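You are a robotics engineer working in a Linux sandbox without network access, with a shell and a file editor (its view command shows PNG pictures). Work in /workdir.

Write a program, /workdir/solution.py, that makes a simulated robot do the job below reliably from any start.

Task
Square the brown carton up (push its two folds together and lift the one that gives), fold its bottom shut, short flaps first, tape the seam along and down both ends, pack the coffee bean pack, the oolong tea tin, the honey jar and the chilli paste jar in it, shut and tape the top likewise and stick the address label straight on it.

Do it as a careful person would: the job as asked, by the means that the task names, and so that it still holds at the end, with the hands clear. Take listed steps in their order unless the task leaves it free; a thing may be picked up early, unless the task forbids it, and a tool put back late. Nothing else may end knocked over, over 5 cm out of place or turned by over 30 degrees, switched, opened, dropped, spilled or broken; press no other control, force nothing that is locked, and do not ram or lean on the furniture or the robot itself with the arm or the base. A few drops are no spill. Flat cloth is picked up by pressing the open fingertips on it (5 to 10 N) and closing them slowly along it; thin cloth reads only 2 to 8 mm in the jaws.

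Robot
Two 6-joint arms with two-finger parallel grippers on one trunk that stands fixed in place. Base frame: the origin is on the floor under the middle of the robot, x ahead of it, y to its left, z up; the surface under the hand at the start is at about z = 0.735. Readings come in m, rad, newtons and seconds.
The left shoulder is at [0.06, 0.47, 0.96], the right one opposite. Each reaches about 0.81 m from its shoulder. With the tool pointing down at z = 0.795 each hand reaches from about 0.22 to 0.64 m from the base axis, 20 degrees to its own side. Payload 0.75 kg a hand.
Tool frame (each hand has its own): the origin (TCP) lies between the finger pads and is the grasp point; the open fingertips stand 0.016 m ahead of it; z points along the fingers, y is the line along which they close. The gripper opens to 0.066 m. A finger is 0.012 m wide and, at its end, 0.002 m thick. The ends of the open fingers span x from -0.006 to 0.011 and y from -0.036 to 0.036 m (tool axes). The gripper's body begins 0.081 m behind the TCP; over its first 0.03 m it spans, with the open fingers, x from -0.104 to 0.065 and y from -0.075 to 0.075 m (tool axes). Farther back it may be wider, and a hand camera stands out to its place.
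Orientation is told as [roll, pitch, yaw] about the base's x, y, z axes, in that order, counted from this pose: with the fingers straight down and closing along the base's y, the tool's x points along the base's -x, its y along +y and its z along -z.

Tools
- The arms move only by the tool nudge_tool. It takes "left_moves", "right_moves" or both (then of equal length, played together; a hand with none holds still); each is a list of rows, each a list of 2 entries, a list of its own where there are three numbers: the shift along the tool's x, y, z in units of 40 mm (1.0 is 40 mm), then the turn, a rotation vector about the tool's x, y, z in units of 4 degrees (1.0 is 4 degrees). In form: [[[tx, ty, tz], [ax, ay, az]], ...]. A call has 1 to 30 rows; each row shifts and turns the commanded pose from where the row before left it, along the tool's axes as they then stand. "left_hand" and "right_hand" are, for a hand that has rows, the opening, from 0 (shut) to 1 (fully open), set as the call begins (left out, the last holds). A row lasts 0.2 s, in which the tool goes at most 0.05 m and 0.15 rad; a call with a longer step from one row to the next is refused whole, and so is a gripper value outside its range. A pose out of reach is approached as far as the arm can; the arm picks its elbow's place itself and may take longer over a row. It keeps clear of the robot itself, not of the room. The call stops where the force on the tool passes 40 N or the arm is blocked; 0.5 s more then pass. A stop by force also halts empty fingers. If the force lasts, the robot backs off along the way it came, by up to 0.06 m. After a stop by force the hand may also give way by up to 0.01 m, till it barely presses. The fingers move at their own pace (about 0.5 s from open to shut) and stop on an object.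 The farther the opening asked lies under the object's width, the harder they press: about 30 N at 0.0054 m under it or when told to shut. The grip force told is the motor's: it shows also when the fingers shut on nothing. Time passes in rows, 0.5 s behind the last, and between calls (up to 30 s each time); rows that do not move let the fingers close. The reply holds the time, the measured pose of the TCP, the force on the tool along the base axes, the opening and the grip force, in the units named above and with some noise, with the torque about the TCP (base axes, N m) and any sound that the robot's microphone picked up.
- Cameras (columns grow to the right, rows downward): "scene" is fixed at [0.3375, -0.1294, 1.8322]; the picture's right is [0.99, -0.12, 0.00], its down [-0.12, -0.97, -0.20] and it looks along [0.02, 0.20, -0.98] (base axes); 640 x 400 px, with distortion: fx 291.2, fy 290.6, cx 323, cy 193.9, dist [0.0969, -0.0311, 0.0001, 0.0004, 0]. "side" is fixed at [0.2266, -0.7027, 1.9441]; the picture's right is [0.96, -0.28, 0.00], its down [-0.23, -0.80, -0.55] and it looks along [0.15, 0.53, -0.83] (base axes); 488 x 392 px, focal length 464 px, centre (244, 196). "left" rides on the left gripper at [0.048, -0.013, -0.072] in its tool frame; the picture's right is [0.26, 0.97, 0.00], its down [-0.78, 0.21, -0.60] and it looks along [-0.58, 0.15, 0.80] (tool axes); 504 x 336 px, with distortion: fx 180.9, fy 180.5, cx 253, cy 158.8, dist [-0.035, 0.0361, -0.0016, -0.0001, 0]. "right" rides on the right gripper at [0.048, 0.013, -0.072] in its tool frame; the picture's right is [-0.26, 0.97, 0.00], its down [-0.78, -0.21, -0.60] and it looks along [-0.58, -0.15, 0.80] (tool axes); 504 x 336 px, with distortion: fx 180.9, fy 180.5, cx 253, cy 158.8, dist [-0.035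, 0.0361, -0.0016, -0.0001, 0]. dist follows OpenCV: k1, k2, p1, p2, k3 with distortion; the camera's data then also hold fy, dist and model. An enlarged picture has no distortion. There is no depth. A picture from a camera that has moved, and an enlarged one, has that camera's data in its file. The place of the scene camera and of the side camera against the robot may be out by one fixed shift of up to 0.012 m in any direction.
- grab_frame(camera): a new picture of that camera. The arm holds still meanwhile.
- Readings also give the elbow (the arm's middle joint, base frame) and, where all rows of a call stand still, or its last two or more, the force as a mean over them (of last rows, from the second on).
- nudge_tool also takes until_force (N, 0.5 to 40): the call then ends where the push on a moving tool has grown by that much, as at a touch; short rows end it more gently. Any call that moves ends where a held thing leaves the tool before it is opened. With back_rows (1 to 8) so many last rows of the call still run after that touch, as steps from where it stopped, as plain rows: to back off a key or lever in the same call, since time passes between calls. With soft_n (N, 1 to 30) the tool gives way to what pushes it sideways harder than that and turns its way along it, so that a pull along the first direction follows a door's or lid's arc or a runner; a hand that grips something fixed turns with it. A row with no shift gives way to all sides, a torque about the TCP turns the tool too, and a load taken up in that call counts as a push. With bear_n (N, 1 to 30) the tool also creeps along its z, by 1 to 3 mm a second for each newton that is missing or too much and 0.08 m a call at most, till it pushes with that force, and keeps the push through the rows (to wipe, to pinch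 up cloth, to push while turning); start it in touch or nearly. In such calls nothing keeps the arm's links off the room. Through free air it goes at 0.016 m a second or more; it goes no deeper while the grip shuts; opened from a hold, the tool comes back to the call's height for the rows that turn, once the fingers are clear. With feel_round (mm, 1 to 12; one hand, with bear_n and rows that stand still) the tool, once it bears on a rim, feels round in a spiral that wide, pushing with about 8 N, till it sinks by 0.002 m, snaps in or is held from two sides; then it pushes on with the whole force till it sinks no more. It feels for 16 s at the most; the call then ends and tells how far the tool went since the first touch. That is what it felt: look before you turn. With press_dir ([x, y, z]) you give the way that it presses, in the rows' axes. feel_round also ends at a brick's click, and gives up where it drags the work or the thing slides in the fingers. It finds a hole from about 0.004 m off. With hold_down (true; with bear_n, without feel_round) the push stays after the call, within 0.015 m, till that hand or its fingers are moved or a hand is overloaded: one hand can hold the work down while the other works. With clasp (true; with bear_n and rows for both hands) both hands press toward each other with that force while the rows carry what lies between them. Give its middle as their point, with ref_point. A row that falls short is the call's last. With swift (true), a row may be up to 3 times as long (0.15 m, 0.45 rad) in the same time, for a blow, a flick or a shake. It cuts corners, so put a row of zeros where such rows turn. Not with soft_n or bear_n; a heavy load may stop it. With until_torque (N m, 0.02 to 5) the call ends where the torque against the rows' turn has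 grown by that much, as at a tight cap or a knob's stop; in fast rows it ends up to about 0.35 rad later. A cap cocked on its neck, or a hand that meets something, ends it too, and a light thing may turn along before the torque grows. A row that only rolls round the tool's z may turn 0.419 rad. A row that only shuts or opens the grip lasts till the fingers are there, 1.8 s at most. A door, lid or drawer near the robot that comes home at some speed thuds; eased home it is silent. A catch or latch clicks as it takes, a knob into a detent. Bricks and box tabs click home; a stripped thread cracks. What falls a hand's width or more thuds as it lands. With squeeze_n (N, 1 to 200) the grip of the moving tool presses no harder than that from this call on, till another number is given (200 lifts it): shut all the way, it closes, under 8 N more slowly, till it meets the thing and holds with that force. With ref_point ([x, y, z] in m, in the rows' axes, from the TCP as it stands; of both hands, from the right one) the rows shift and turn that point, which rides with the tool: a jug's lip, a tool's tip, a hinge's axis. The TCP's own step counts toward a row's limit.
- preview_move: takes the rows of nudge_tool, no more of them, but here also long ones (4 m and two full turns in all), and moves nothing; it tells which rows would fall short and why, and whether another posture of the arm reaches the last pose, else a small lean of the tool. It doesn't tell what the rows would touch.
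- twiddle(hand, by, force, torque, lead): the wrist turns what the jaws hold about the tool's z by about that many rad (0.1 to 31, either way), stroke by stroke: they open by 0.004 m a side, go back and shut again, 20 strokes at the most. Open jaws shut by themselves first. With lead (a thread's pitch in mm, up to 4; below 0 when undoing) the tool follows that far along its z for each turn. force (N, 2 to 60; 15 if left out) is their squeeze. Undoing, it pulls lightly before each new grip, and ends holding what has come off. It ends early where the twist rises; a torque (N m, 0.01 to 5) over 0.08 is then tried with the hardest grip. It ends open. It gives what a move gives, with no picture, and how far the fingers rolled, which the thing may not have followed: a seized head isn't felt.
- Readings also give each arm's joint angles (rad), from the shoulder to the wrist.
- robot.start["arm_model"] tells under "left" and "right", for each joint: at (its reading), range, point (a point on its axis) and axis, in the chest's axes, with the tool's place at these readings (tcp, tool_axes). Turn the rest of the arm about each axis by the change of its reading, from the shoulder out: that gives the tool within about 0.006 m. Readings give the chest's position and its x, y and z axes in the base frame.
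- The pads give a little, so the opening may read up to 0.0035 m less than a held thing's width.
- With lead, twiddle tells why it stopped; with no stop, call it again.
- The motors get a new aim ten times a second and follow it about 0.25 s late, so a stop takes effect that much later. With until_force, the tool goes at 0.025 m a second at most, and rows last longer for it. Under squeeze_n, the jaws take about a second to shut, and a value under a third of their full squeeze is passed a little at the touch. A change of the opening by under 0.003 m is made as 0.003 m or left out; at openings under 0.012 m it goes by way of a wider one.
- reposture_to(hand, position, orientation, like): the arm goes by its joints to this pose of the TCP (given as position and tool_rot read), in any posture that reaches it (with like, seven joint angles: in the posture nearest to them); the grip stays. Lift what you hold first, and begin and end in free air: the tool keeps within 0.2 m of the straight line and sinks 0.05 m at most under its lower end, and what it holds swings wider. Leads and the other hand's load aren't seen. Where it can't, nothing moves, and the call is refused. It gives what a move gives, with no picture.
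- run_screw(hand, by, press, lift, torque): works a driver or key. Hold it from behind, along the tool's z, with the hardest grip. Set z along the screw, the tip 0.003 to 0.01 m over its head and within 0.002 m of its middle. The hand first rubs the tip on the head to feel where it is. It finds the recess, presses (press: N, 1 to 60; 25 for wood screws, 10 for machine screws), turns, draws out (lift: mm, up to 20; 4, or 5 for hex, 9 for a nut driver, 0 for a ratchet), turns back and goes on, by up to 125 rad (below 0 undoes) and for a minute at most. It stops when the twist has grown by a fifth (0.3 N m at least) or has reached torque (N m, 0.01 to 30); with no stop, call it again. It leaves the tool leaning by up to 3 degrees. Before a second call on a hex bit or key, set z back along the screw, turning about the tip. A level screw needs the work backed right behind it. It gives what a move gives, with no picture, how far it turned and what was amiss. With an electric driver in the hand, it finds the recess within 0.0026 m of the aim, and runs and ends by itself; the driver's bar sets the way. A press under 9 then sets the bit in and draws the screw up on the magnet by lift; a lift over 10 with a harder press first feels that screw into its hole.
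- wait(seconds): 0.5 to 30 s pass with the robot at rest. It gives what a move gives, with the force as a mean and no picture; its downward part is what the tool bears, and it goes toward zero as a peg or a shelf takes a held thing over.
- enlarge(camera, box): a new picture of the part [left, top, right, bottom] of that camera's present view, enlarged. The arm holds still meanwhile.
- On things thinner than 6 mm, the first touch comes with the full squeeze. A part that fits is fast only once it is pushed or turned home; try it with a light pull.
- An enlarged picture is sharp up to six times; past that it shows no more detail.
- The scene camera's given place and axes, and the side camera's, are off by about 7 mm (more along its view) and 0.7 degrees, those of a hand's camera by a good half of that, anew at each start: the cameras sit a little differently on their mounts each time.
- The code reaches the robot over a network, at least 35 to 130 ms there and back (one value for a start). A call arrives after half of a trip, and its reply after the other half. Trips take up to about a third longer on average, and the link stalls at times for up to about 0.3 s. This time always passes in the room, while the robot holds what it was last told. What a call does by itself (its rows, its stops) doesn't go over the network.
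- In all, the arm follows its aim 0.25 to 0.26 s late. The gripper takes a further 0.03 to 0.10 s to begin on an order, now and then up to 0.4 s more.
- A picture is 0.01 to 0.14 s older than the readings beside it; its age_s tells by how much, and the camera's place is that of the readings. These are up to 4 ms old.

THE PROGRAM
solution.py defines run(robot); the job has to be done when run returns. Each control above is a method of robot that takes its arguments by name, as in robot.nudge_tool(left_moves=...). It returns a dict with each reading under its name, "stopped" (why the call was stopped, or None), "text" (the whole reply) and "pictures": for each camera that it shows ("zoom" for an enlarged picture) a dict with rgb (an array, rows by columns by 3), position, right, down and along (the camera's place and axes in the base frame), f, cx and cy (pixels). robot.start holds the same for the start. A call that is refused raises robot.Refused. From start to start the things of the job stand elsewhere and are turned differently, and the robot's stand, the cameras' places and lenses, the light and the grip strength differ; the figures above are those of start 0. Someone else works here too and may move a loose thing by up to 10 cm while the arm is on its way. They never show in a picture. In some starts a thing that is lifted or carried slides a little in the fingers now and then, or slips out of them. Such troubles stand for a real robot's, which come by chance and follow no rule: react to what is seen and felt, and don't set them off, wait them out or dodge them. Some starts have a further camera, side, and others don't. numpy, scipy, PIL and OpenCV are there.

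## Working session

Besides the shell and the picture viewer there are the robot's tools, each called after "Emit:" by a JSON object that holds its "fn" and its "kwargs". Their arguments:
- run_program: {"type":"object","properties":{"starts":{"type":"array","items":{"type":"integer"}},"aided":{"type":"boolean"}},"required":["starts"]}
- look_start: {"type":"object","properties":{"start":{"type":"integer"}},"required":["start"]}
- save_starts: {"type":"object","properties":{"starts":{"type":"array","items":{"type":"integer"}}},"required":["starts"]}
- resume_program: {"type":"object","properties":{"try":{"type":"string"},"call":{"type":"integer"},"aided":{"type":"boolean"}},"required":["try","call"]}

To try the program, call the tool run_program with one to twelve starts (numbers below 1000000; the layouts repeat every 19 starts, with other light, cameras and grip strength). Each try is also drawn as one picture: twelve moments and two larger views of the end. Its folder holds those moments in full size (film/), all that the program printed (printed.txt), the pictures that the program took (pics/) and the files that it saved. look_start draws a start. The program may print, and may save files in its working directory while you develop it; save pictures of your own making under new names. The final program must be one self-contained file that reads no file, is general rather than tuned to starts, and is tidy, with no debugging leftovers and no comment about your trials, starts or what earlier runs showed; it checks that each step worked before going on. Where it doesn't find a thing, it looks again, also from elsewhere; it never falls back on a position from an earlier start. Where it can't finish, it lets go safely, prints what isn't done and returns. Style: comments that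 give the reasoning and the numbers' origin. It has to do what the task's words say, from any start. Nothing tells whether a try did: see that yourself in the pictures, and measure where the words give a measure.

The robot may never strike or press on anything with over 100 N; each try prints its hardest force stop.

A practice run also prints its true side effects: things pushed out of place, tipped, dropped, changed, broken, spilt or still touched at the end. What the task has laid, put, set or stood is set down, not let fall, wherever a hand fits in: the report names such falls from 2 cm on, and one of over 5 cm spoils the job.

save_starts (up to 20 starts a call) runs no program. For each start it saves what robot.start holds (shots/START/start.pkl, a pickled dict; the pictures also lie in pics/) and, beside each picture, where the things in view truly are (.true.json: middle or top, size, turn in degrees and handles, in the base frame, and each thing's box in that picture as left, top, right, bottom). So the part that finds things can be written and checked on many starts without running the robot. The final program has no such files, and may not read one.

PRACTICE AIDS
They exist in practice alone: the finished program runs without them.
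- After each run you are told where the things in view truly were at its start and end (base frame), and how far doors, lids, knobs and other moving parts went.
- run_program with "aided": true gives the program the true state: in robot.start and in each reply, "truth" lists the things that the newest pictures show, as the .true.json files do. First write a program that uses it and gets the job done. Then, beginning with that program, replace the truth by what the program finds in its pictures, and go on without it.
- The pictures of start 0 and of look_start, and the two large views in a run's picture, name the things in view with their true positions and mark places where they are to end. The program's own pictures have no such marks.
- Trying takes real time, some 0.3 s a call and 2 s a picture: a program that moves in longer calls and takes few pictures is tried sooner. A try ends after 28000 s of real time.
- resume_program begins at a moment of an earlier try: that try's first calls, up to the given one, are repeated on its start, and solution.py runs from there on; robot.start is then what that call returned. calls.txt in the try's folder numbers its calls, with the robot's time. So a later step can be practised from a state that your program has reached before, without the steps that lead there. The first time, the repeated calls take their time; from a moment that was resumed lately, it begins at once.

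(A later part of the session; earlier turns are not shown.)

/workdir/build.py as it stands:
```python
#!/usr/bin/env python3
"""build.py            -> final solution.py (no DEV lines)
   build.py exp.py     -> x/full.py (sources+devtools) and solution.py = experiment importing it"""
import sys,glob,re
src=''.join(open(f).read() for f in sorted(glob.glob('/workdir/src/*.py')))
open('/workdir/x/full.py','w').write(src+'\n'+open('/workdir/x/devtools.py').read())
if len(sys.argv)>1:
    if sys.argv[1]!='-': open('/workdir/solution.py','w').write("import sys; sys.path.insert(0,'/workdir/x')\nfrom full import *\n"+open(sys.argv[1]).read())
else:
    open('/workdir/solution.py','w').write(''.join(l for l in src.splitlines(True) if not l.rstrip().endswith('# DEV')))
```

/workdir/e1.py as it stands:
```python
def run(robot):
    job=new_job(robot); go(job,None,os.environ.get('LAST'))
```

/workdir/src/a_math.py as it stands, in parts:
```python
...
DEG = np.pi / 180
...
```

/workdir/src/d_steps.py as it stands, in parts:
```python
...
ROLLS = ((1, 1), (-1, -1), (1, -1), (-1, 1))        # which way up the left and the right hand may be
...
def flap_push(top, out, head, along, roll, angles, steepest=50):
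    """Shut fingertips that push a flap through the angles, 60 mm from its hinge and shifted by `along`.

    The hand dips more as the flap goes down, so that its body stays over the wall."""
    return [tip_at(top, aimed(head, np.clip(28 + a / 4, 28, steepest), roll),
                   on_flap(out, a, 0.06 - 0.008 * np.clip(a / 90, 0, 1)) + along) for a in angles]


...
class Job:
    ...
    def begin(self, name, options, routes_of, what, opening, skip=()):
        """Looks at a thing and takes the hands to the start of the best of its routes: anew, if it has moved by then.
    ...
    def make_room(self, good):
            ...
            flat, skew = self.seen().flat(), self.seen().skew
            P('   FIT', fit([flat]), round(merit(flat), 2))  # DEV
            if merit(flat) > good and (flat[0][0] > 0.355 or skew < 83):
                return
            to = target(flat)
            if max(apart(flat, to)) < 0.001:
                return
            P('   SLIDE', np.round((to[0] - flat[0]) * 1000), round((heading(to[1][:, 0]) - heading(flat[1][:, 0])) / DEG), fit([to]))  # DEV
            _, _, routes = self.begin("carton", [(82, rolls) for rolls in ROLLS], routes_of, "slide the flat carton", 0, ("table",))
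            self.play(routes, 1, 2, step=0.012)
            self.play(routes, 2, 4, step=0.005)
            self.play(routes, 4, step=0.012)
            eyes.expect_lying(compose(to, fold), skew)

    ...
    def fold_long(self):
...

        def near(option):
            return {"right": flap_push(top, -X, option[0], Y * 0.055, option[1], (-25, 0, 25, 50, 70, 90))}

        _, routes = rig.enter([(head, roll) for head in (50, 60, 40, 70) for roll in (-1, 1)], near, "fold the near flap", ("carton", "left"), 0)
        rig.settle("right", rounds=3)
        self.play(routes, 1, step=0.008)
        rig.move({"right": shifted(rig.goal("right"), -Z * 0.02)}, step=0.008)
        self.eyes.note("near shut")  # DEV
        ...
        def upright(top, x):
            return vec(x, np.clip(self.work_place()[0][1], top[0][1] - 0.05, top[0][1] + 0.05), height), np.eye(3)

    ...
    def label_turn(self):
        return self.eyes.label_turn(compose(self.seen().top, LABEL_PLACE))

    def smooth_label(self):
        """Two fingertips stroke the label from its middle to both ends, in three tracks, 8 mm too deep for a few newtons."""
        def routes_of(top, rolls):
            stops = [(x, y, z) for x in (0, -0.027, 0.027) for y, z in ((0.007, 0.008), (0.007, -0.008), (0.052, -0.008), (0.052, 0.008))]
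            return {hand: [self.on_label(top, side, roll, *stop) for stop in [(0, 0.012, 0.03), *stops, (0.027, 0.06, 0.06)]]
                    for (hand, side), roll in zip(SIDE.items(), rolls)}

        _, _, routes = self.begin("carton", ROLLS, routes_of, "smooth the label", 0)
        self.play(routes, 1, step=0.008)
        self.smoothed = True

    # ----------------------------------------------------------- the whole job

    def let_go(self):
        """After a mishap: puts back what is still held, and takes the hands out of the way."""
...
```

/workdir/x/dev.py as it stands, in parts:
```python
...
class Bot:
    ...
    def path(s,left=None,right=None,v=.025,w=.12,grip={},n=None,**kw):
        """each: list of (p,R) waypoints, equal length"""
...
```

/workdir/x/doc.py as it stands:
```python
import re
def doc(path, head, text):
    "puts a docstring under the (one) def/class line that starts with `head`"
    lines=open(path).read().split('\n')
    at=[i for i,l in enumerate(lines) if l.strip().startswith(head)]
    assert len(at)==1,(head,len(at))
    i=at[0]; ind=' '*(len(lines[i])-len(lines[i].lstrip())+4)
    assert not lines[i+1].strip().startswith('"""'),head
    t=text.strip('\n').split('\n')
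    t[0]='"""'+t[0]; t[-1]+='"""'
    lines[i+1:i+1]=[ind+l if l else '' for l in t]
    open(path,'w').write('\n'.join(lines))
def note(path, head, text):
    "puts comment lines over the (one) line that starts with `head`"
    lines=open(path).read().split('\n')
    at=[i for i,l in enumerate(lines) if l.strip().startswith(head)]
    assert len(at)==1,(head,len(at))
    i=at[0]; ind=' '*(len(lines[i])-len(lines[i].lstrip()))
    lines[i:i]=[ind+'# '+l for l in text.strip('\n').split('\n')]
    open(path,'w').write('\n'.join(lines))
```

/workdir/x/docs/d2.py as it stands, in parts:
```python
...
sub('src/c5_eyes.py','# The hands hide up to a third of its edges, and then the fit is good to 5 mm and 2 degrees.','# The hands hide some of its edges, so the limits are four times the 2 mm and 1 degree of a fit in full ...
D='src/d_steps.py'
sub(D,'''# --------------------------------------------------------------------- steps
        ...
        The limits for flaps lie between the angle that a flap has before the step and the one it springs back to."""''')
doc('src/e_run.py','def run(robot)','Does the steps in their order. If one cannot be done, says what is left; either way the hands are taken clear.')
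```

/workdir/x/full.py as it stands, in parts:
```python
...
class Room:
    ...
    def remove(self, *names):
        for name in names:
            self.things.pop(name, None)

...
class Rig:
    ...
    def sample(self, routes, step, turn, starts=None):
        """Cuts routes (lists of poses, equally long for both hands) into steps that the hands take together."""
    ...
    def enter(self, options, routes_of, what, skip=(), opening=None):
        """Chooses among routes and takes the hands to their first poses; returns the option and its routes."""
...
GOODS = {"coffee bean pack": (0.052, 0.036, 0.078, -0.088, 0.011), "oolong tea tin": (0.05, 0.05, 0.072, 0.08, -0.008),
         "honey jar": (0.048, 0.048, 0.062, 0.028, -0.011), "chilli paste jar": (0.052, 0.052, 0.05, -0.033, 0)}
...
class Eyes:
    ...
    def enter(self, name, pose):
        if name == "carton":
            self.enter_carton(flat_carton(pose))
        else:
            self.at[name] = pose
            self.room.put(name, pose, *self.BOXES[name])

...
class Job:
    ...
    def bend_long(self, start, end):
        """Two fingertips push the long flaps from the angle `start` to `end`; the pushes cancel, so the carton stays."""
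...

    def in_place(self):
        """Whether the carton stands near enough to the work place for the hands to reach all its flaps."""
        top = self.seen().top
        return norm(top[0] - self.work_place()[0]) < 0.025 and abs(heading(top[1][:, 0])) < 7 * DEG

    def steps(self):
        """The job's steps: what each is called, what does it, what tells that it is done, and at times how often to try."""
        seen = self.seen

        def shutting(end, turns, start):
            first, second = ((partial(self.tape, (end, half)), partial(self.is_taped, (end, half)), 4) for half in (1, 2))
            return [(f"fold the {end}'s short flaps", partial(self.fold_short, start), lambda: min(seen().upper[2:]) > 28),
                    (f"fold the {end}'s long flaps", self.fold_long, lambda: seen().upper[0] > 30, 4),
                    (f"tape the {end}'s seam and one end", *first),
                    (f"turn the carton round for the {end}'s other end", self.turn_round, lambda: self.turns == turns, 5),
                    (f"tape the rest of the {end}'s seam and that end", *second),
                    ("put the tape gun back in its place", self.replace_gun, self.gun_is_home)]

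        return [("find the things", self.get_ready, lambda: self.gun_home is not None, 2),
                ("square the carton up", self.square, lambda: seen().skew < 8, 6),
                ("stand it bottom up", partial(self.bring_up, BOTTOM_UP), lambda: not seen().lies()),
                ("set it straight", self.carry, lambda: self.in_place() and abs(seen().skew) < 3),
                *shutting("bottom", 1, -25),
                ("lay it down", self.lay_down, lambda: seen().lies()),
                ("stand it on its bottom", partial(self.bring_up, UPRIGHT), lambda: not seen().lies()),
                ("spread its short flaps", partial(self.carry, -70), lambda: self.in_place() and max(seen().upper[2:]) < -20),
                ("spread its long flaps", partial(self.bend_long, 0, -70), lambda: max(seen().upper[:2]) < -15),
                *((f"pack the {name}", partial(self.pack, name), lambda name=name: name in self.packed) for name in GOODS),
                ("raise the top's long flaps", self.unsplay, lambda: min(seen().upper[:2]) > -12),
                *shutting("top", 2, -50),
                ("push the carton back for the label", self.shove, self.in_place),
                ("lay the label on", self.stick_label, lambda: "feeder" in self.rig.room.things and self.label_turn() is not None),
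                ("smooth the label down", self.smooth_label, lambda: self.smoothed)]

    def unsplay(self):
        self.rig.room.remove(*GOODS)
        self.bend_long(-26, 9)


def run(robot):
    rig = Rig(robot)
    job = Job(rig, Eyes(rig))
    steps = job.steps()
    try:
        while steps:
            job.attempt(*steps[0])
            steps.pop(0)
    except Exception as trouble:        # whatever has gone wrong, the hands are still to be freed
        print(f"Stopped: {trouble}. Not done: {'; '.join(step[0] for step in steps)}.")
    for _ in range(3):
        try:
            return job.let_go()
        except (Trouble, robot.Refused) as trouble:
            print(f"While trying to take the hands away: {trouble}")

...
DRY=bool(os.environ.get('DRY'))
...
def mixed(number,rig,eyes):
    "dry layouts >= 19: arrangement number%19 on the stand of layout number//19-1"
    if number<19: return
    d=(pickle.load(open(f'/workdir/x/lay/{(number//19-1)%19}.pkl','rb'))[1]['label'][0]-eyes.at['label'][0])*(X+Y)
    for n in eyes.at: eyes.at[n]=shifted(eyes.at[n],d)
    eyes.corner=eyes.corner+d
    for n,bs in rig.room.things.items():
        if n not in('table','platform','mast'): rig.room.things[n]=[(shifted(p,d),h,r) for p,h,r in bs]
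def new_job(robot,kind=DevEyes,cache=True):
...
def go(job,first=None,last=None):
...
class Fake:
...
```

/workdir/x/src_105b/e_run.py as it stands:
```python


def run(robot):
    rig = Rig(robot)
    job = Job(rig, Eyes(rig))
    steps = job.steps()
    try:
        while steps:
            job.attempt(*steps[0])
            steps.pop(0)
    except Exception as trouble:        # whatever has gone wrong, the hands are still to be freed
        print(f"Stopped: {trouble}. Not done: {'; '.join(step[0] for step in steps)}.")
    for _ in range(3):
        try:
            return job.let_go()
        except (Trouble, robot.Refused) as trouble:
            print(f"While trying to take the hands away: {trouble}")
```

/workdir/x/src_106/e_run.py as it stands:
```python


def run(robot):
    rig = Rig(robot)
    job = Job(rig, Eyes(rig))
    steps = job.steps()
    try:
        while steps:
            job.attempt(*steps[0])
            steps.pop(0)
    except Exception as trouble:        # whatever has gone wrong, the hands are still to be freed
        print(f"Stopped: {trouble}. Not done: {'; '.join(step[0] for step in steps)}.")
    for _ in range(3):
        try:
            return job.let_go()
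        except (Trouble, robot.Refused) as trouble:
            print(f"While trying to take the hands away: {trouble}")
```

```bash
cd /workdir; pkill -f xargs; pkill -f runpy; sleep 1; cat > x/docs/d3.py <<'E'
import sys; sys.path.insert(0,'/workdir/x'); from sub import sub; from doc import doc, note
D='src/d_steps.py'
sub(D,'''
    def unsplay(self):
        self.rig.room.remove(*GOODS)
        self.bend_long(-26, 9)
''','', '''    def in_place(self):''','''    def unsplay(self):
        """Bends the spread long flaps upright again. The goods lie under them from here on, out of the hands' way."""
        self.rig.room.remove(*GOODS)
        self.bend_long(-26, 9)

    def in_place(self):''')
sub(D,'''        """The job's steps: what each is called, what does it, what tells that it is done, and at times how often to try."""''',
'''        """The job's steps: what each is called, what does it, what tells that it is done, and at times how often to try.

        The limits for flaps lie between the angle that a flap has before the step and the one it springs back to."""''')
doc('src/e_run.py','def run(robot)','Does the steps in their order. If one cannot be done, says what is left; either way the hands are taken clear.')
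E
python3 x/docs/d3.py; python3 - <<'E'
import sys; sys.path.insert(0,'/workdir/x'); from sub import sub
sub('/workdir/dry',"sys.path.insert(0,'/workdir/x'); import full","sys.path.insert(0,'$D'); sys.path.insert(0,'$D'); import full; sys.path.append('/workdir/x')","runpy.run_path('/workdir/solution.py')['run'](f)","j=full.new_job(f); full.go(j,None,full.os.environ.get('LAST'))",
"one() {","export D=$(mktemp -d); (cd /workdir; python3 build.py -; cp x/full.py $D)\none() {")
E
tail -32 src/d_steps.py | head -8; awk 'length>130 && !/# DEV$/ {print FILENAME":"FNR": "length}' src/*.py | wc -l; L=$(python3 -c "
import random; random.seed(1); print(*random.sample(range(19,380),80))"); (NOISE=1 T=3 C=600 ./dry $L > /tmp/mixed.txt 2>&1 &) ; sleep 45; cat /tmp/mixed.txt
```

```text
        return norm(top[0] - self.work_place()[0]) < 0.025 and abs(heading(top[1][:, 0])) < 7 * DEG

    def steps(self):
        """The job's steps: what each is called, what does it, what tells that it is done, and at times how often to try.

        The limits for flaps lie between the angle that a flap has before the step and the one it springs back to."""
        seen = self.seen

43
                                     ^^^^^^^^
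AttributeError: type object 'Fake' has no attribute 'rig'
Stopped: type object 'Fake' has no attribute 'rig'. Not done: find the things; square the carton up; stand it bottom up; set it straight; fold the bottom's short flaps; fold the bottom's long flaps; tape the bottom's seam and one end; turn the carton round for the bottom's other end; tape the rest of the bottom's seam and that end; put the tape gun back in its place; lay it down; stand it on its bottom; spread its short flaps; spread its long flaps; pack the coffee bean pack; pack the oolong tea tin; pack the honey jar; pack the chilli paste jar; raise the top's long flaps; fold the top's shor
                                     ^^^^^^^^
AttributeError: type object 'Fake' has no attribute 'rig'
Stopped: type object 'Fake' has no attribute 'rig'. Not done: find the things; square the carton up; stand it bottom up; set it straight; fold the bottom's short flaps; fold the bottom's long flaps; tape the bottom's seam and one end; turn the carton round for the bottom's other end; tape the rest of the bottom's seam and that end; put the tape gun back in its place; lay it down; stand it on its bottom; spread its short flaps; spread its long flaps; pack the coffee bean pack; pack the oolong tea tin; pack the honey jar; pack the chilli paste jar; raise the top's long flaps; fold the top's shor
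                                     ^^^^^^^^
AttributeError: type object 'Fake' has no attribute 'rig'
Stopped: type object 'Fake' has no attribute 'rig'. Not done: find the things; square the carton up; stand it bottom up; set it straight; fold the bottom's short flaps; fold the bottom's long flaps; tape the bottom's seam and one end; turn the carton round for the bottom's other end; tape the rest of the bottom's seam and that end; put the tape gun back in its place; lay it down; stand it on its bottom; spread its short flaps; spread its long flaps; pack the coffee bean pack; pack the oolong tea tin; pack the honey jar; pack the chilli paste jar; raise the top's long flaps; fold the top's shor
                                     ^^^^^^^^
AttributeError: type object 'Fake' has no attribute 'rig'
Stopped: type object 'Fake' has no attribute 'rig'. Not done: find the things; square the carton up; stand it bottom up; set it straight; fold the bottom's short flaps; fold the bottom's long flaps; tape the bottom's seam and one end; turn the carton round for the bottom's other end; tape the rest of the bottom's seam and that end; put the tape gun back in its place; lay it down; stand it on its bottom; spread its short flaps; spread its long flaps; pack the coffee bean pack; pack the oolong tea tin; pack the honey jar; pack the chilli paste jar; raise the top's long flaps; fold the top's shor
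                                     ^^^^^^^^
AttributeError: type object 'Fake' has no attribute 'rig'
Stopped: type object 'Fake' has no attribute 'rig'. Not done: find the things; square the carton up; stand it bottom up; set it straight; fold the bottom's short flaps; fold the bottom's long flaps; tape the bottom's seam and one end; turn the carton round for the bottom's other end; tape the rest of the bottom's seam and that end; put the tape gun back in its place; lay it down; stand it on its bottom; spread its short flaps; spread its long flaps; pack the coffee bean pack; pack the oolong tea tin; pack the honey jar; pack the chilli paste jar; raise the top's long flaps; fold the top's shor
                                     ^^^^^^^^
AttributeError: type object 'Fake' has no attribute 'rig'
Stopped: type object 'Fake' has no attribute 'rig'. Not done: find the things; square the carton up; stand it bottom up; set it straight; fold the bottom's short flaps; fold the bottom's long flaps; tape the bottom's seam and one end; turn the carton round for the bottom's other end; tape the rest of the bottom's seam and that end; put the tape gun back in its place; lay it down; stand it on its bottom; spread its short flaps; spread its long flaps; pack the coffee bean pack; pack the oolong tea tin; pack the honey jar; pack the chilli paste jar; raise the top's long flaps; fold the top's shor
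                                     ^^^^^^^^
AttributeError: type object 'Fake' has no attribute 'rig'
Stopped: type object 'Fake' has no attribute 'rig'. Not done: find the things; square the carton up; stand it bottom up; set it straight; fold the bottom's short flaps; fold the bottom's long flaps; tape the bottom's seam and one end; turn the carton round for the bottom's other end; tape the rest of the bottom's seam and that end; put the tape gun back in its place; lay it down; stand it on its bottom; spread its short flaps; spread its long flaps; pack the coffee bean pack; pack the oolong tea tin; pack the honey jar; pack the chilli paste jar; raise the top's long flaps; fold the top's shor
                                     ^^^^^^^^
AttributeError: type object 'Fake' has no attribute 'rig'
Stopped: type object 'Fake' has no attribute 'rig'. Not done: find the things; square the carton up; stand it bottom up; set it straight; fold the bottom's short flaps; fold the bottom's long flaps; tape the bottom's seam and one end; turn the carton round for the bottom's other end; tape the rest of the bottom's seam and that end; put the tape gun back in its place; lay it down; stand it on its bottom; spread its short flaps; spread its long flaps; pack the coffee bean pack; pack the oolong tea tin; pack the honey jar; pack the chilli paste jar; raise the top's long flaps; fold the top's shor
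                                     ^^^^^^^^
AttributeError: type object 'Fake' has no attribute 'rig'
Stopped: type object 'Fake' has no attribute 'rig'. Not done: find the things; square the carton up; stand it bottom up; set it straight; fold the bottom's short flaps; fold the bottom's long flaps; tape the bottom's seam and one end; turn the carton round for the bottom's other end; tape the rest of the bottom's seam and that end; put the tape gun back in its place; lay it down; stand it on its bottom; spread its short flaps; spread its long flaps; pack the coffee bean pack; pack the oolong tea tin; pack the honey jar; pack the chilli paste jar; raise the top's long flaps; fold the top's shor
                                     ^^^^^^^^
AttributeError: type object 'Fake' has no attribute 'rig'
Stopped: type object 'Fake' has no attribute 'rig'. Not done: find the things; square the carton up; stand it bottom up; set it straight; fold the bottom's short flaps; fold the bottom's long flaps; tape the bottom's seam and one end; turn the carton round for the bottom's other end; tape the rest of the bottom's seam and that end; put the tape gun back in its place; lay it down; stand it on its bottom; spread its short flaps; spread its long flaps; pack the coffee bean pack; pack the oolong tea tin; pack the honey jar; pack the chilli paste jar; raise the top's long flaps; fold the top's shor
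                                     ^^^^^^^^
AttributeError: type object 'Fake' has no attribute 'rig'
Stopped: type object 'Fake' has no attribute 'rig'. Not done: find the things; square the carton up; stand it bottom up; set it straight; fold the bottom's short flaps; fold the bottom's long flaps; tape the bottom's seam and one end; turn the carton round for the bottom's other end; tape the rest of the bottom's seam and that end; put the tape gun back in its place; lay it down; stand it on its bottom; spread its short flaps; spread its long flaps; pack the coffee bean pack; pack the oolong tea tin; pack the honey jar; pack the chilli paste jar; raise the top's long flaps; fold the top's shor
                                     ^^^^^^^^
AttributeError: type object 'Fake' has no attribute 'rig'
Stopped: type object 'Fake' has no attribute 'rig'. Not done: find the things; square the carton up; stand it bottom up; set it straight; fold the bottom's short flaps; fold the bottom's long flaps; tape the bottom's seam and one end; turn the carton round for the bottom's other end; tape the rest of the bottom's seam and that end; put the tape gun back in its place; lay it down; stand it on its bottom; spread its short flaps; spread its long flaps; pack the coffee bean pack; pack the oolong tea tin; pack the honey jar; pack the chilli paste jar; raise the top's long flaps; fold the top's shor
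                                     ^^^^^^^^
AttributeError: type object 'Fake' has no attribute 'rig'
Stopped: type object 'Fake' has no attribute 'rig'. Not done: find the things; square the carton up; stand it bottom up; set it straight; fold the bottom's short flaps; fold the bottom's long flaps; tape the bottom's seam and one end; turn the carton round for the bottom's other end; tape the rest of the bottom's seam and that end; put the tape gun back in its place; lay it down; stand it on its bottom; spread its short flaps; spread its long flaps; pack the coffee bean pack; pack the oolong tea tin; pack the honey jar; pack the chilli paste jar; raise the top's long flaps; fold the top's shor
                                     ^^^^^^^^
AttributeError: type object 'Fake' has no attribute 'rig'
Stopped: type object 'Fake' has no attribute 'rig'. Not done: find the things; square the carton up; stand it bottom up; set it straight; fold the bottom's short flaps; fold the bottom's long flaps; tape the bottom's seam and one end; turn the carton round for the bottom's other end; tape the rest of the bottom's seam and that end; put the tape gun back in its place; lay it down; stand it on its bottom; spread its short flaps; spread its long flaps; pack the coffee bean pack; pack the oolong tea tin; pack the honey jar; pack the chilli paste jar; raise the top's long flaps; fold the top's shor
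                                     ^^^^^^^^
AttributeError: type object 'Fake' has no attribute 'rig'
Stopped: type object 'Fake' has no attribute 'rig'. Not done: find the things; square the carton up; stand it bottom up; set it straight; fold the bottom's short flaps; fold the bottom's long flaps; tape the bottom's seam and one end; turn the carton round for the bottom's other end; tape the rest of the bottom's seam and that end; put the tape gun back in its place; lay it down; stand it on its bottom; spread its short flaps; spread its long flaps; pack the coffee bean pack; pack the oolong tea tin; pack the honey jar; pack the chilli paste jar; raise the top's long flaps; fold the top's shor
                                     ^^^^^^^^
AttributeError: type object 'Fake' has no attribute 'rig'
Stopped: type object 'Fake' has no attribute 'rig'. Not done: find the things; square the carton up; stand it bottom up; set it straight; fold the bottom's short flaps; fold the bottom's long flaps; tape the bottom's seam and one end; turn the carton round for the bottom's other end; tape the rest of the bottom's seam and that end; put the tape gun back in its place; lay it down; stand it on its bottom; spread its short flaps; spread its long flaps; pack the coffee bean pack; pack the oolong tea tin; pack the honey jar; pack the chilli paste jar; raise the top's long flaps; fold the top's shor
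                                     ^^^^^^^^
AttributeError: type object 'Fake' has no attribute 'rig'
Stopped: type object 'Fake' has no attribute 'rig'. Not done: find the things; square the carton up; stand it bottom up; set it straight; fold the bottom's short flaps; fold the bottom's long flaps; tape the bottom's seam and one end; turn the carton round for the bottom's other end; tape the rest of the bottom's seam and that end; put the tape gun back in its place; lay it down; stand it on its bottom; spread its short flaps; spread its long flaps; pack the coffee bean pack; pack the oolong tea tin; pack the honey jar; pack the chilli paste jar; raise the top's long flaps; fold the top's shor
                                     ^^^^^^^^
AttributeError: type object 'Fake' has no attribute 'rig'
Stopped: type object 'Fake' has no attribute 'rig'. Not done: find the things; square the carton up; stand it bottom up; set it straight; fold the bottom's short flaps; fold the bottom's long flaps; tape the bottom's seam and one end; turn the carton round for the bottom's other end; tape the rest of the bottom's seam and that end; put the tape gun back in its place; lay it down; stand it on its bottom; spread its short flaps; spread its long flaps; pack the coffee bean pack; pack the oolong tea tin; pack the honey jar; pack the chilli paste jar; raise the top's long flaps; fold the top's shor
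                                     ^^^^^^^^
AttributeError: type object 'Fake' has no attribute 'rig'
Stopped: type object 'Fake' has no attribute 'rig'. Not done: find the things; square the carton up; stand it bottom up; set it straight; fold the bottom's short flaps; fold the bottom's long flaps; tape the bottom's seam and one end; turn the carton round for the bottom's other end; tape the rest of the bottom's seam and that end; put the tape gun back in its place; lay it down; stand it on its bottom; spread its short flaps; spread its long flaps; pack the coffee bean pack; pack the oolong tea tin; pack the honey jar; pack the chilli paste jar; raise the top's long flaps; fold the top's shor
                                     ^^^^^^^^
AttributeError: type object 'Fake' has no attribute 'rig'
Stopped: type object 'Fake' has no attribute 'rig'. Not done: find the things; square the carton up; stand it bottom up; set it straight; fold the bottom's short flaps; fold the bottom's long flaps; tape the bottom's seam and one end; turn the carton round for the bottom's other end; tape the rest of the bottom's seam and that end; put the tape gun back in its place; lay it down; stand it on its bottom; spread its short flaps; spread its long flaps; pack the coffee bean pack; pack the oolong tea tin; pack the honey jar; pack the chilli paste jar; raise the top's long flaps; fold the top's shor
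                                     ^^^^^^^^
AttributeError: type object 'Fake' has no attribute 'rig'
Stopped: type object 'Fake' has no attribute 'rig'. Not done: find the things; square the carton up; stand it bottom up; set it straight; fold the bottom's short flaps; fold the bottom's long flaps; tape the bottom's seam and one end; turn the carton round for the bottom's other end; tape the rest of the bottom's seam and that end; put the tape gun back in its place; lay it down; stand it on its bottom; spread its short flaps; spread its long flaps; pack the coffee bean pack; pack the oolong tea tin; pack the honey jar; pack the chilli paste jar; raise the top's long flaps; fold the top's shor
< truncated lines 73-189 >
...laps; fold the bottom's long flaps; tape the bottom's seam and one end; turn the carton round for the bottom's other end; tape the rest of the bottom's seam and that end; put the tape gun back in its place; lay it down; stand it on its bottom; spread its short flaps; spread its long flaps; pack the coffee bean pack; pack the oolong tea tin; pack the honey jar; pack the chilli paste jar; raise the top's long flaps; fold the top's shor
                                     ^^^^^^^^
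AttributeError: type object 'Fake' has no attribute 'rig'
Stopped: type object 'Fake' has no attribute 'rig'. Not done: find the things; square the carton up; stand it bottom up; set it straight; fold the bottom's short flaps; fold the bottom's long flaps; tape the bottom's seam and one end; turn the carton round for the bottom's other end; tape the rest of the bottom's seam and that end; put the tape gun back in its place; lay it down; stand it on its bottom; spread its short flaps; spread its long flaps; pack the coffee bean pack; pack the oolong tea tin; pack the honey jar; pack the chilli paste jar; raise the top's long flaps; fold the top's shor
                                     ^^^^^^^^
AttributeError: type object 'Fake' has no attribute 'rig'
Stopped: type object 'Fake' has no attribute 'rig'. Not done: find the things; square the carton up; stand it bottom up; set it straight; fold the bottom's short flaps; fold the bottom's long flaps; tape the bottom's seam and one end; turn the carton round for the bottom's other end; tape the rest of the bottom's seam and that end; put the tape gun back in its place; lay it down; stand it on its bottom; spread its short flaps; spread its long flaps; pack the coffee bean pack; pack the oolong tea tin; pack the honey jar; pack the chilli paste jar; raise the top's long flaps; fold the top's shor
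                                     ^^^^^^^^
AttributeError: type object 'Fake' has no attribute 'rig'
Stopped: type object 'Fake' has no attribute 'rig'. Not done: find the things; square the carton up; stand it bottom up; set it straight; fold the bottom's short flaps; fold the bottom's long flaps; tape the bottom's seam and one end; turn the carton round for the bottom's other end; tape the rest of the bottom's seam and that end; put the tape gun back in its place; lay it down; stand it on its bottom; spread its short flaps; spread its long flaps; pack the coffee bean pack; pack the oolong tea tin; pack the honey jar; pack the chilli paste jar; raise the top's long flaps; fold the top's shor
                                     ^^^^^^^^
AttributeError: type object 'Fake' has no attribute 'rig'
Stopped: type object 'Fake' has no attribute 'rig'. Not done: find the things; square the carton up; stand it bottom up; set it straight; fold the bottom's short flaps; fold the bottom's long flaps; tape the bottom's seam and one end; turn the carton round for the bottom's other end; tape the rest of the bottom's seam and that end; put the tape gun back in its place; lay it down; stand it on its bottom; spread its short flaps; spread its long flaps; pack the coffee bean pack; pack the oolong tea tin; pack the honey jar; pack the chilli paste jar; raise the top's long flaps; fold the top's shor
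                                     ^^^^^^^^
AttributeError: type object 'Fake' has no attribute 'rig'
Stopped: type object 'Fake' has no attribute 'rig'. Not done: find the things; square the carton up; stand it bottom up; set it straight; fold the bottom's short flaps; fold the bottom's long flaps; tape the bottom's seam and one end; turn the carton round for the bottom's other end; tape the rest of the bottom's seam and that end; put the tape gun back in its place; lay it down; stand it on its bottom; spread its short flaps; spread its long flaps; pack the coffee bean pack; pack the oolong tea tin; pack the honey jar; pack the chilli paste jar; raise the top's long flaps; fold the top's shor
                                     ^^^^^^^^
AttributeError: type object 'Fake' has no attribute 'rig'
Stopped: type object 'Fake' has no attribute 'rig'. Not done: find the things; square the carton up; stand it bottom up; set it straight; fold the bottom's short flaps; fold the bottom's long flaps; tape the bottom's seam and one end; turn the carton round for the bottom's other end; tape the rest of the bottom's seam and that end; put the tape gun back in its place; lay it down; stand it on its bottom; spread its short flaps; spread its long flaps; pack the coffee bean pack; pack the oolong tea tin; pack the honey jar; pack the chilli paste jar; raise the top's long flaps; fold the top's shor
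                                     ^^^^^^^^
AttributeError: type object 'Fake' has no attribute 'rig'
Stopped: type object 'Fake' has no attribute 'rig'. Not done: find the things; square the carton up; stand it bottom up; set it straight; fold the bottom's short flaps; fold the bottom's long flaps; tape the bottom's seam and one end; turn the carton round for the bottom's other end; tape the rest of the bottom's seam and that end; put the tape gun back in its place; lay it down; stand it on its bottom; spread its short flaps; spread its long flaps; pack the coffee bean pack; pack the oolong tea tin; pack the honey jar; pack the chilli paste jar; raise the top's long flaps; fold the top's shor
                                     ^^^^^^^^
AttributeError: type object 'Fake' has no attribute 'rig'
Stopped: type object 'Fake' has no attribute 'rig'. Not done: find the things; square the carton up; stand it bottom up; set it straight; fold the bottom's short flaps; fold the bottom's long flaps; tape the bottom's seam and one end; turn the carton round for the bottom's other end; tape the rest of the bottom's seam and that end; put the tape gun back in its place; lay it down; stand it on its bottom; spread its short flaps; spread its long flaps; pack the coffee bean pack; pack the oolong tea tin; pack the honey jar; pack the chilli paste jar; raise the top's long flaps; fold the top's shor
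                                     ^^^^^^^^
AttributeError: type object 'Fake' has no attribute 'rig'
Stopped: type object 'Fake' has no attribute 'rig'. Not done: find the things; square the carton up; stand it bottom up; set it straight; fold the bottom's short flaps; fold the bottom's long flaps; tape the bottom's seam and one end; turn the carton round for the bottom's other end; tape the rest of the bottom's seam and that end; put the tape gun back in its place; lay it down; stand it on its bottom; spread its short flaps; spread its long flaps; pack the coffee bean pack; pack the oolong tea tin; pack the honey jar; pack the chilli paste jar; raise the top's long flaps; fold the top's shor
                                     ^^^^^^^^
AttributeError: type object 'Fake' has no attribute 'rig'
Stopped: type object 'Fake' has no attribute 'rig'. Not done: find the things; square the carton up; stand it bottom up; set it straight; fold the bottom's short flaps; fold the bottom's long flaps; tape the bottom's seam and one end; turn the carton round for the bottom's other end; tape the rest of the bottom's seam and that end; put the tape gun back in its place; lay it down; stand it on its bottom; spread its short flaps; spread its long flaps; pack the coffee bean pack; pack the oolong tea tin; pack the honey jar; pack the chilli paste jar; raise the top's long flaps; fold the top's shor
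                                     ^^^^^^^^
AttributeError: type object 'Fake' has no attribute 'rig'
Stopped: type object 'Fake' has no attribute 'rig'. Not done: find the things; square the carton up; stand it bottom up; set it straight; fold the bottom's short flaps; fold the bottom's long flaps; tape the bottom's seam and one end; turn the carton round for the bottom's other end; tape the rest of the bottom's seam and that end; put the tape gun back in its place; lay it down; stand it on its bottom; spread its short flaps; spread its long flaps; pack the coffee bean pack; pack the oolong tea tin; pack the honey jar; pack the chilli paste jar; raise the top's long flaps; fold the top's shor
                                     ^^^^^^^^
AttributeError: type object 'Fake' has no attribute 'rig'
Stopped: type object 'Fake' has no attribute 'rig'. Not done: find the things; square the carton up; stand it bottom up; set it straight; fold the bottom's short flaps; fold the bottom's long flaps; tape the bottom's seam and one end; turn the carton round for the bottom's other end; tape the rest of the bottom's seam and that end; put the tape gun back in its place; lay it down; stand it on its bottom; spread its short flaps; spread its long flaps; pack the coffee bean pack; pack the oolong tea tin; pack the honey jar; pack the chilli paste jar; raise the top's long flaps; fold the top's shor
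                                     ^^^^^^^^
AttributeError: type object 'Fake' has no attribute 'rig'
Stopped: type object 'Fake' has no attribute 'rig'. Not done: find the things; square the carton up; stand it bottom up; set it straight; fold the bottom's short flaps; fold the bottom's long flaps; tape the bottom's seam and one end; turn the carton round for the bottom's other end; tape the rest of the bottom's seam and that end; put the tape gun back in its place; lay it down; stand it on its bottom; spread its short flaps; spread its long flaps; pack the coffee bean pack; pack the oolong tea tin; pack the honey jar; pack the chilli paste jar; raise the top's long flaps; fold the top's shor
                                     ^^^^^^^^
AttributeError: type object 'Fake' has no attribute 'rig'
Stopped: type object 'Fake' has no attribute 'rig'. Not done: find the things; square the carton up; stand it bottom up; set it straight; fold the bottom's short flaps; fold the bottom's long flaps; tape the bottom's seam and one end; turn the carton round for the bottom's other end; tape the rest of the bottom's seam and that end; put the tape gun back in its place; lay it down; stand it on its bottom; spread its short flaps; spread its long flaps; pack the coffee bean pack; pack the oolong tea tin; pack the honey jar; pack the chilli paste jar; raise the top's long flaps; fold the top's shor
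                                     ^^^^^^^^
AttributeError: type object 'Fake' has no attribute 'rig'
Stopped: type object 'Fake' has no attribute 'rig'. Not done: find the things; square the carton up; stand it bottom up; set it straight; fold the bottom's short flaps; fold the bottom's long flaps; tape the bottom's seam and one end; turn the carton round for the bottom's other end; tape the rest of the bottom's seam and that end; put the tape gun back in its place; lay it down; stand it on its bottom; spread its short flaps; spread its long flaps; pack the coffee bean pack; pack the oolong tea tin; pack the honey jar; pack the chilli paste jar; raise the top's long flaps; fold the top's shor
                                     ^^^^^^^^
AttributeError: type object 'Fake' has no attribute 'rig'
Stopped: type object 'Fake' has no attribute 'rig'. Not done: find the things; square the carton up; stand it bottom up; set it straight; fold the bottom's short flaps; fold the bottom's long flaps; tape the bottom's seam and one end; turn the carton round for the bottom's other end; tape the rest of the bottom's seam and that end; put the tape gun back in its place; lay it down; stand it on its bottom; spread its short flaps; spread its long flaps; pack the coffee bean pack; pack the oolong tea tin; pack the honey jar; pack the chilli paste jar; raise the top's long flaps; fold the top's shor
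                                     ^^^^^^^^
AttributeError: type object 'Fake' has no attribute 'rig'
Stopped: type object 'Fake' has no attribute 'rig'. Not done: find the things; square the carton up; stand it bottom up; set it straight; fold the bottom's short flaps; fold the bottom's long flaps; tape the bottom's seam and one end; turn the carton round for the bottom's other end; tape the rest of the bottom's seam and that end; put the tape gun back in its place; lay it down; stand it on its bottom; spread its short flaps; spread its long flaps; pack the coffee bean pack; pack the oolong tea tin; pack the honey jar; pack the chilli paste jar; raise the top's long flaps; fold the top's shor
                                     ^^^^^^^^
AttributeError: type object 'Fake' has no attribute 'rig'
Stopped: type object 'Fake' has no attribute 'rig'. Not done: find the things; square the carton up; stand it bottom up; set it straight; fold the bottom's short flaps; fold the bottom's long flaps; tape the bottom's seam and one end; turn the carton round for the bottom's other end; tape the rest of the bottom's seam and that end; put the tape gun back in its place; lay it down; stand it on its bottom; spread its short flaps; spread its long flaps; pack the coffee bean pack; pack the oolong tea tin; pack the honey jar; pack the chilli paste jar; raise the top's long flaps; fold the top's shor
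                                     ^^^^^^^^
AttributeError: type object 'Fake' has no attribute 'rig'
Stopped: type object 'Fake' has no attribute 'rig'. Not done: find the things; square the carton up; stand it bottom up; set it straight; fold the bottom's short flaps; fold the bottom's long flaps; tape the bottom's seam and one end; turn the carton round for the bottom's other end; tape the rest of the bottom's seam and that end; put the tape gun back in its place; lay it down; stand it on its bottom; spread its short flaps; spread its long flaps; pack the coffee bean pack; pack the oolong tea tin; pack the honey jar; pack the chilli paste jar; raise the top's long flaps; fold the top's shor
                                     ^^^^^^^^
AttributeError: type object 'Fake' has no attribute 'rig'
Stopped: type object 'Fake' has no attribute 'rig'. Not done: find the things; square the carton up; stand it bottom up; set it straight; fold the bottom's short flaps; fold the bottom's long flaps; tape the bottom's seam and one end; turn the carton round for the bottom's other end; tape the rest of the bottom's seam and that end; put the tape gun back in its place; lay it down; stand it on its bottom; spread its short flaps; spread its long flaps; pack the coffee bean pack; pack the oolong tea tin; pack the honey jar; pack the chilli paste jar; raise the top's long flaps; fold the top's shorTraceback (most recent call last):
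  File "<stdin>", line 2, in <module>
  File "/workdir/x/sub.py", line 2, in sub
    f='/workdir/'+f; s=open(f).read()
                       ~~~~^^^
FileNotFoundError: [Errno 2] No such file or directory: '/workdir//workdir/dry'
```

```bash
cd /workdir; pkill -f xargs; pkill -f runpy; cat > dry <<'E'
#!/bin/bash
# dry START... : kinematic dry run of the current sources; logs in /tmp/dry/START/log.txt (START>=19: crossed layouts)
export D=$(mktemp -d); (cd /workdir; python3 build.py -; cp x/full.py $D)
one() { mkdir -p /tmp/dry/$1; cd /tmp/dry/$1; rm -f *; DRY=1 OMP_NUM_THREADS=1 python3 -c "
import sys,time,os; sys.path.insert(0,'$D'); import full
t=time.time(); f=full.Fake($1); full.go(full.new_job(f),None,os.environ.get('LAST'))
low=[' '.join(l.split()[1:]) for l in open('log.txt') if 'CHOICE' in l and ' 1.0 ' not in l]
low=[l.split(' (')[0] for l in low]; low=[l for l in low if min(float(w) for w in l.split() if '.' in w)<float(os.environ.get('LOW',.5))]
print('layout $1 sim %d s cpu %d s'%(f.rows*.2,time.time()-t),'; '.join(low))" 2>&1 | tail -${T:-4} | cut -c1-${C:-250}; }
export -f one; printf '%s\n' "$@" | xargs -P2 -I{} bash -c 'one {}'
E
L=$(python3 -c "
import random; random.seed(1); print(*random.sample(range(19,380),80))"); (NOISE=1 T=3 ./dry $L > /tmp/mixed.txt 2>&1 &) ; sleep 40; head -c 600 /tmp/mixed.txt
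```

```text
layout 310 sim 1028 s cpu 15 s 
layout 87 sim 1072 s cpu 17 s 
layout 51 sim 1059 s cpu 10 s 
layout 149 sim 1111 s cpu 18 s 
```

```bash
cd /workdir; python3 - <<'E'
import sys; sys.path.insert(0,'/workdir/x'); from sub import sub
sub('src/d_steps.py','''        self.smoothed = True
''','''        self.smoothed = True
        turn = self.label_turn()
        if turn is None or abs(turn) > 5 * DEG:     # stuck down, it cannot be put right
            print("Not done: the label does not show straight on the carton.")
''')
E
python3 build.py e1.py; cp -r src x/src_107; sleep 420; grep -v "s $" /tmp/mixed.txt | cut -c1-200 | head -30; wc -l /tmp/mixed.txt
```

```text
While trying to square: there is no room or reach to slide the flat carton
TROUBLE square could not square
layout 272 sim 8 s cpu 53 s slide the flat carton -0.4 None; slide the flat carton -0.4 None; slide the flat carton -0.4 None; slide the flat carton -0.4 None; slide the flat carton -0.4 None; slide t
layout 268 sim 1066 s cpu 46 s squeeze the folds 0.17; open the carton out 0.0
WHY fold the near flap -9.00 (60, -1) | right no track [0.17, 0.17, 0.34, 0.38, 0.25, -0.06]
While trying to long1: there is no room or reach to fold the near flap
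layout 137 sim 1038 s cpu 19 s fold the near flap -0.4 None
WHY fold the near flap -9.01 (50, -1) | right no track [0.33, 0.32, 0.44, 0.33, 0.08, -9]
While trying to long1: there is no room or reach to fold the near flap
layout 278 sim 1011 s cpu 12 s fold the near flap -0.4 None
WHY fold the near flap -9.01 (50, -1) | right no track [0.44, 0.42, 0.42, 0.31, 0.06, -9]
While trying to long1: there is no room or reach to fold the near flap
layout 275 sim 1031 s cpu 22 s fold the near flap -0.4 None; fold the near flap 0.14
70 /tmp/mixed.txt
```

```bash
cd /workdir; sleep 100; grep -v "s $" /tmp/mixed.txt | cut -c1-200 | tail -n +14 | head -20; wc -l < /tmp/mixed.txt; sed -n '/^def explain/,$p' x/devtools.py | cut -c1-220; grep -v CK /tmp/dry/272/log.txt | cut -c1-170| head -12
```

```text
layout 274 sim 1048 s cpu 32 s open the carton out 0.31
layout 143 sim 1061 s cpu 11 s stand the carton up 0.12
87
def explain(s,options,routes_of,what,skip,opening):
    best=None; reach={}
    for o in options:
        routes=routes_of(o); sk=tuple(skip)+tuple(routes); ms={h:s.merit(h,r,sk,opening) for h,r in routes.items()}; m=min(v[0] for v in ms.values())
        m-=.01*sum(not postures(h,p) for h,r in routes.items() for p in r)
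        if best is None or m>best[0]: best=m,o,routes,ms,sk
    m,o,routes,ms,sk=best; out=f'WHY {what} {m:.2f} {o[1:] if isinstance(o,Opening) else o}'.replace('np.float64','')
    for hand,(mm,tr) in ms.items():
        if tr is None: out+=f' | {hand} no track '+str([round(max(map(slack,postures(hand,p)),default=-9),2) for p in routes[hand]])
        elif mm<1:
            B=np.array([s.arms[hand].balls(q,s.width(hand) if opening is None else opening) for q in tr]); g={n:s.room.gaps(B,[k for k in s.room.things if k!=n]) for n in s.room.things if n not in sk}
            k=int(np.argmin([slack(q) for q in tr]))
            out+=f' | {hand} slack {slack(tr[k]):.2f} @{k}/{len(tr)} '+(str(np.round(tr[k],1)) if slack(tr[k])<.2 else '')+' '.join(f'{n[:6]} {v.min()*1000:.0f}@{v.min(1).argmin()} b{v.min(0).argmin()}' for n,v in g.item
    P(out)
    if DRY: print(out)
def _choose2(s,options,routes_of,what,skip=(),opening=None):
    try: out=_choose(s,options,routes_of,what,skip,opening)
    except Trouble:
        explain(s,options,routes_of,what,skip,opening)
        raise
    if os.environ.get('WHY') and os.environ['WHY'] in what and _M[0]<.6: explain(s,[out[0]],routes_of,what,skip,opening)
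    return out
Rig.choose=_choose2
   CHOICE park 1.0 0.8
   CHOICE park 1.0 0.8
STEP square
   FIT [-0.0068] -0.4
   SLIDE [75. 10.  0.] 6 [-0.0015]
   CHOICE slide the flat carton -0.4 None
WHY slide the flat carton -9.02 (82, (1, 1)) | right no track [-0.02, -0.02, -0.02, -9, -9]
   !! MISHAP square there is no room or reach to slide the flat carton
   FIT [-0.0068] -0.4
   SLIDE [75. 10.  0.] 6 [-0.0015]
   CHOICE slide the flat carton -0.4 None
WHY slide the flat carton -9.02 (82, (1, 1)) | right no track [-0.02, -0.02, -0.02, -9, -9]
```

```bash
cd /workdir; python3 - <<'E'
import sys; sys.path.insert(0,'/workdir/x'); from sub import sub
sub('src/d_steps.py','''            _, _, routes = self.begin("carton", [(82, rolls) for rolls in ROLLS], routes_of, "slide the flat carton", 0, ("table",))
''','''            # The fingertips grip the card only while they stand within 24 degrees of upright.
            _, _, routes = self.begin("carton", list(product((82, 72), ROLLS)), routes_of, "slide the flat carton", 0, ("table",))
''','''        def near(option):
            return {"right": flap_push(top, -X, option[0], Y * 0.055, option[1], (-25, 0, 25, 50, 70, 90))}

        _, routes = rig.enter([(head, roll) for head in (50, 60, 40, 70) for roll in (-1, 1)], near, "fold the near flap", ("carton", "left"), 0)
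''','''        def near(option):
            # Opposite the left hand's pinch, or the push would turn the carton in it.
            steepest, head, roll = option
            return {"right": flap_push(top, -X, head, Y * 0.055, roll, (-25, 0, 25, 50, 70, 90), steepest)}

        _, routes = rig.enter(list(product((50, 40), (50, 60, 40, 70), (-1, 1))), near, "fold the near flap", ("carton", "left"), 0)
''')
E
NOISE=1 WHY=e ./dry 272 137 278 275 268 274 143 6 13 | cut -c1-260 | head -30
```

```text
layout 137 sim 1069 s cpu 17 s 
layout 278 sim 1047 s cpu 12 s 
WHY squeeze the folds -9.05 (0.09, -0.03, 1) | left slack 0.63 @14/25 coffee -12@21 b13 oolong -8@2 b14 tray 6@21 b2 | right no track [0.11, 0.04, -0.07, -9, -9, 0.07, 0.18, 0.07, -9, -9, 0.04, -9]
While trying to square: there is no room or reach to squeeze the folds
TROUBLE square could not square
layout 272 sim 39 s cpu 51 s slide the flat carton -0.3; squeeze the folds -0.4 None; squeeze the folds -0.4 None; squeeze the folds -0.4 None; squeeze the folds -0.4 None; squeeze the folds -0.4 None; squeeze the folds -0.4 None
layout 275 sim 1053 s cpu 22 s 
WHY open the carton out 0.31 (np.int64(20), (0.12), 42, 1, -0.03, 1, 20, 12) | left slack 0.25 @16/21 platfo 4@17 b10 oolong 8@6 b13
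layout 274 sim 1093 s cpu 31 s open the carton out 0.31
WHY take the tape gun 0.56 0 | right slack 0.42 @3/11 label 7@3 b3
WHY take the tape gun 0.56 0 | right slack 0.42 @3/11 label 7@3 b3
WHY take the tape gun 0.56 0 | right slack 0.42 @3/11 label 7@3 b3
layout 143 sim 1084 s cpu 12 s 
WHY squeeze the folds 0.17 (0.03, -0.03, 1) | left slack 0.51 @12/25 coffee 3@21 b13 oolong 2@21 b13 tray 7@21 b2 | right slack 0.37 @3/18 gun 8@2 b8
WHY open the carton out 0.00 (np.int64(20), (0.12), 28, 3.5, -0.03, 1, 20, 12) | left slack 0.30 @14/22 coffee 0@4 b13 oolong 4@2 b13 tray 11@2 b2
layout 268 sim 1084 s cpu 47 s squeeze the folds 0.17; open the carton out 0.0
layout 13 sim 1058 s cpu 12 s 
WHY carry the carton 0.49 (-10, (1, 1)) | left slack 0.50 @12/28 oolong 6@19 b13
layout 6 sim 1088 s cpu 21 s carry the carton 0.49
```

```bash
cd /workdir; rm -rf x/src_107; cp -r src x/src_107; python3 build.py e1.py
```

```text
(no output)
```

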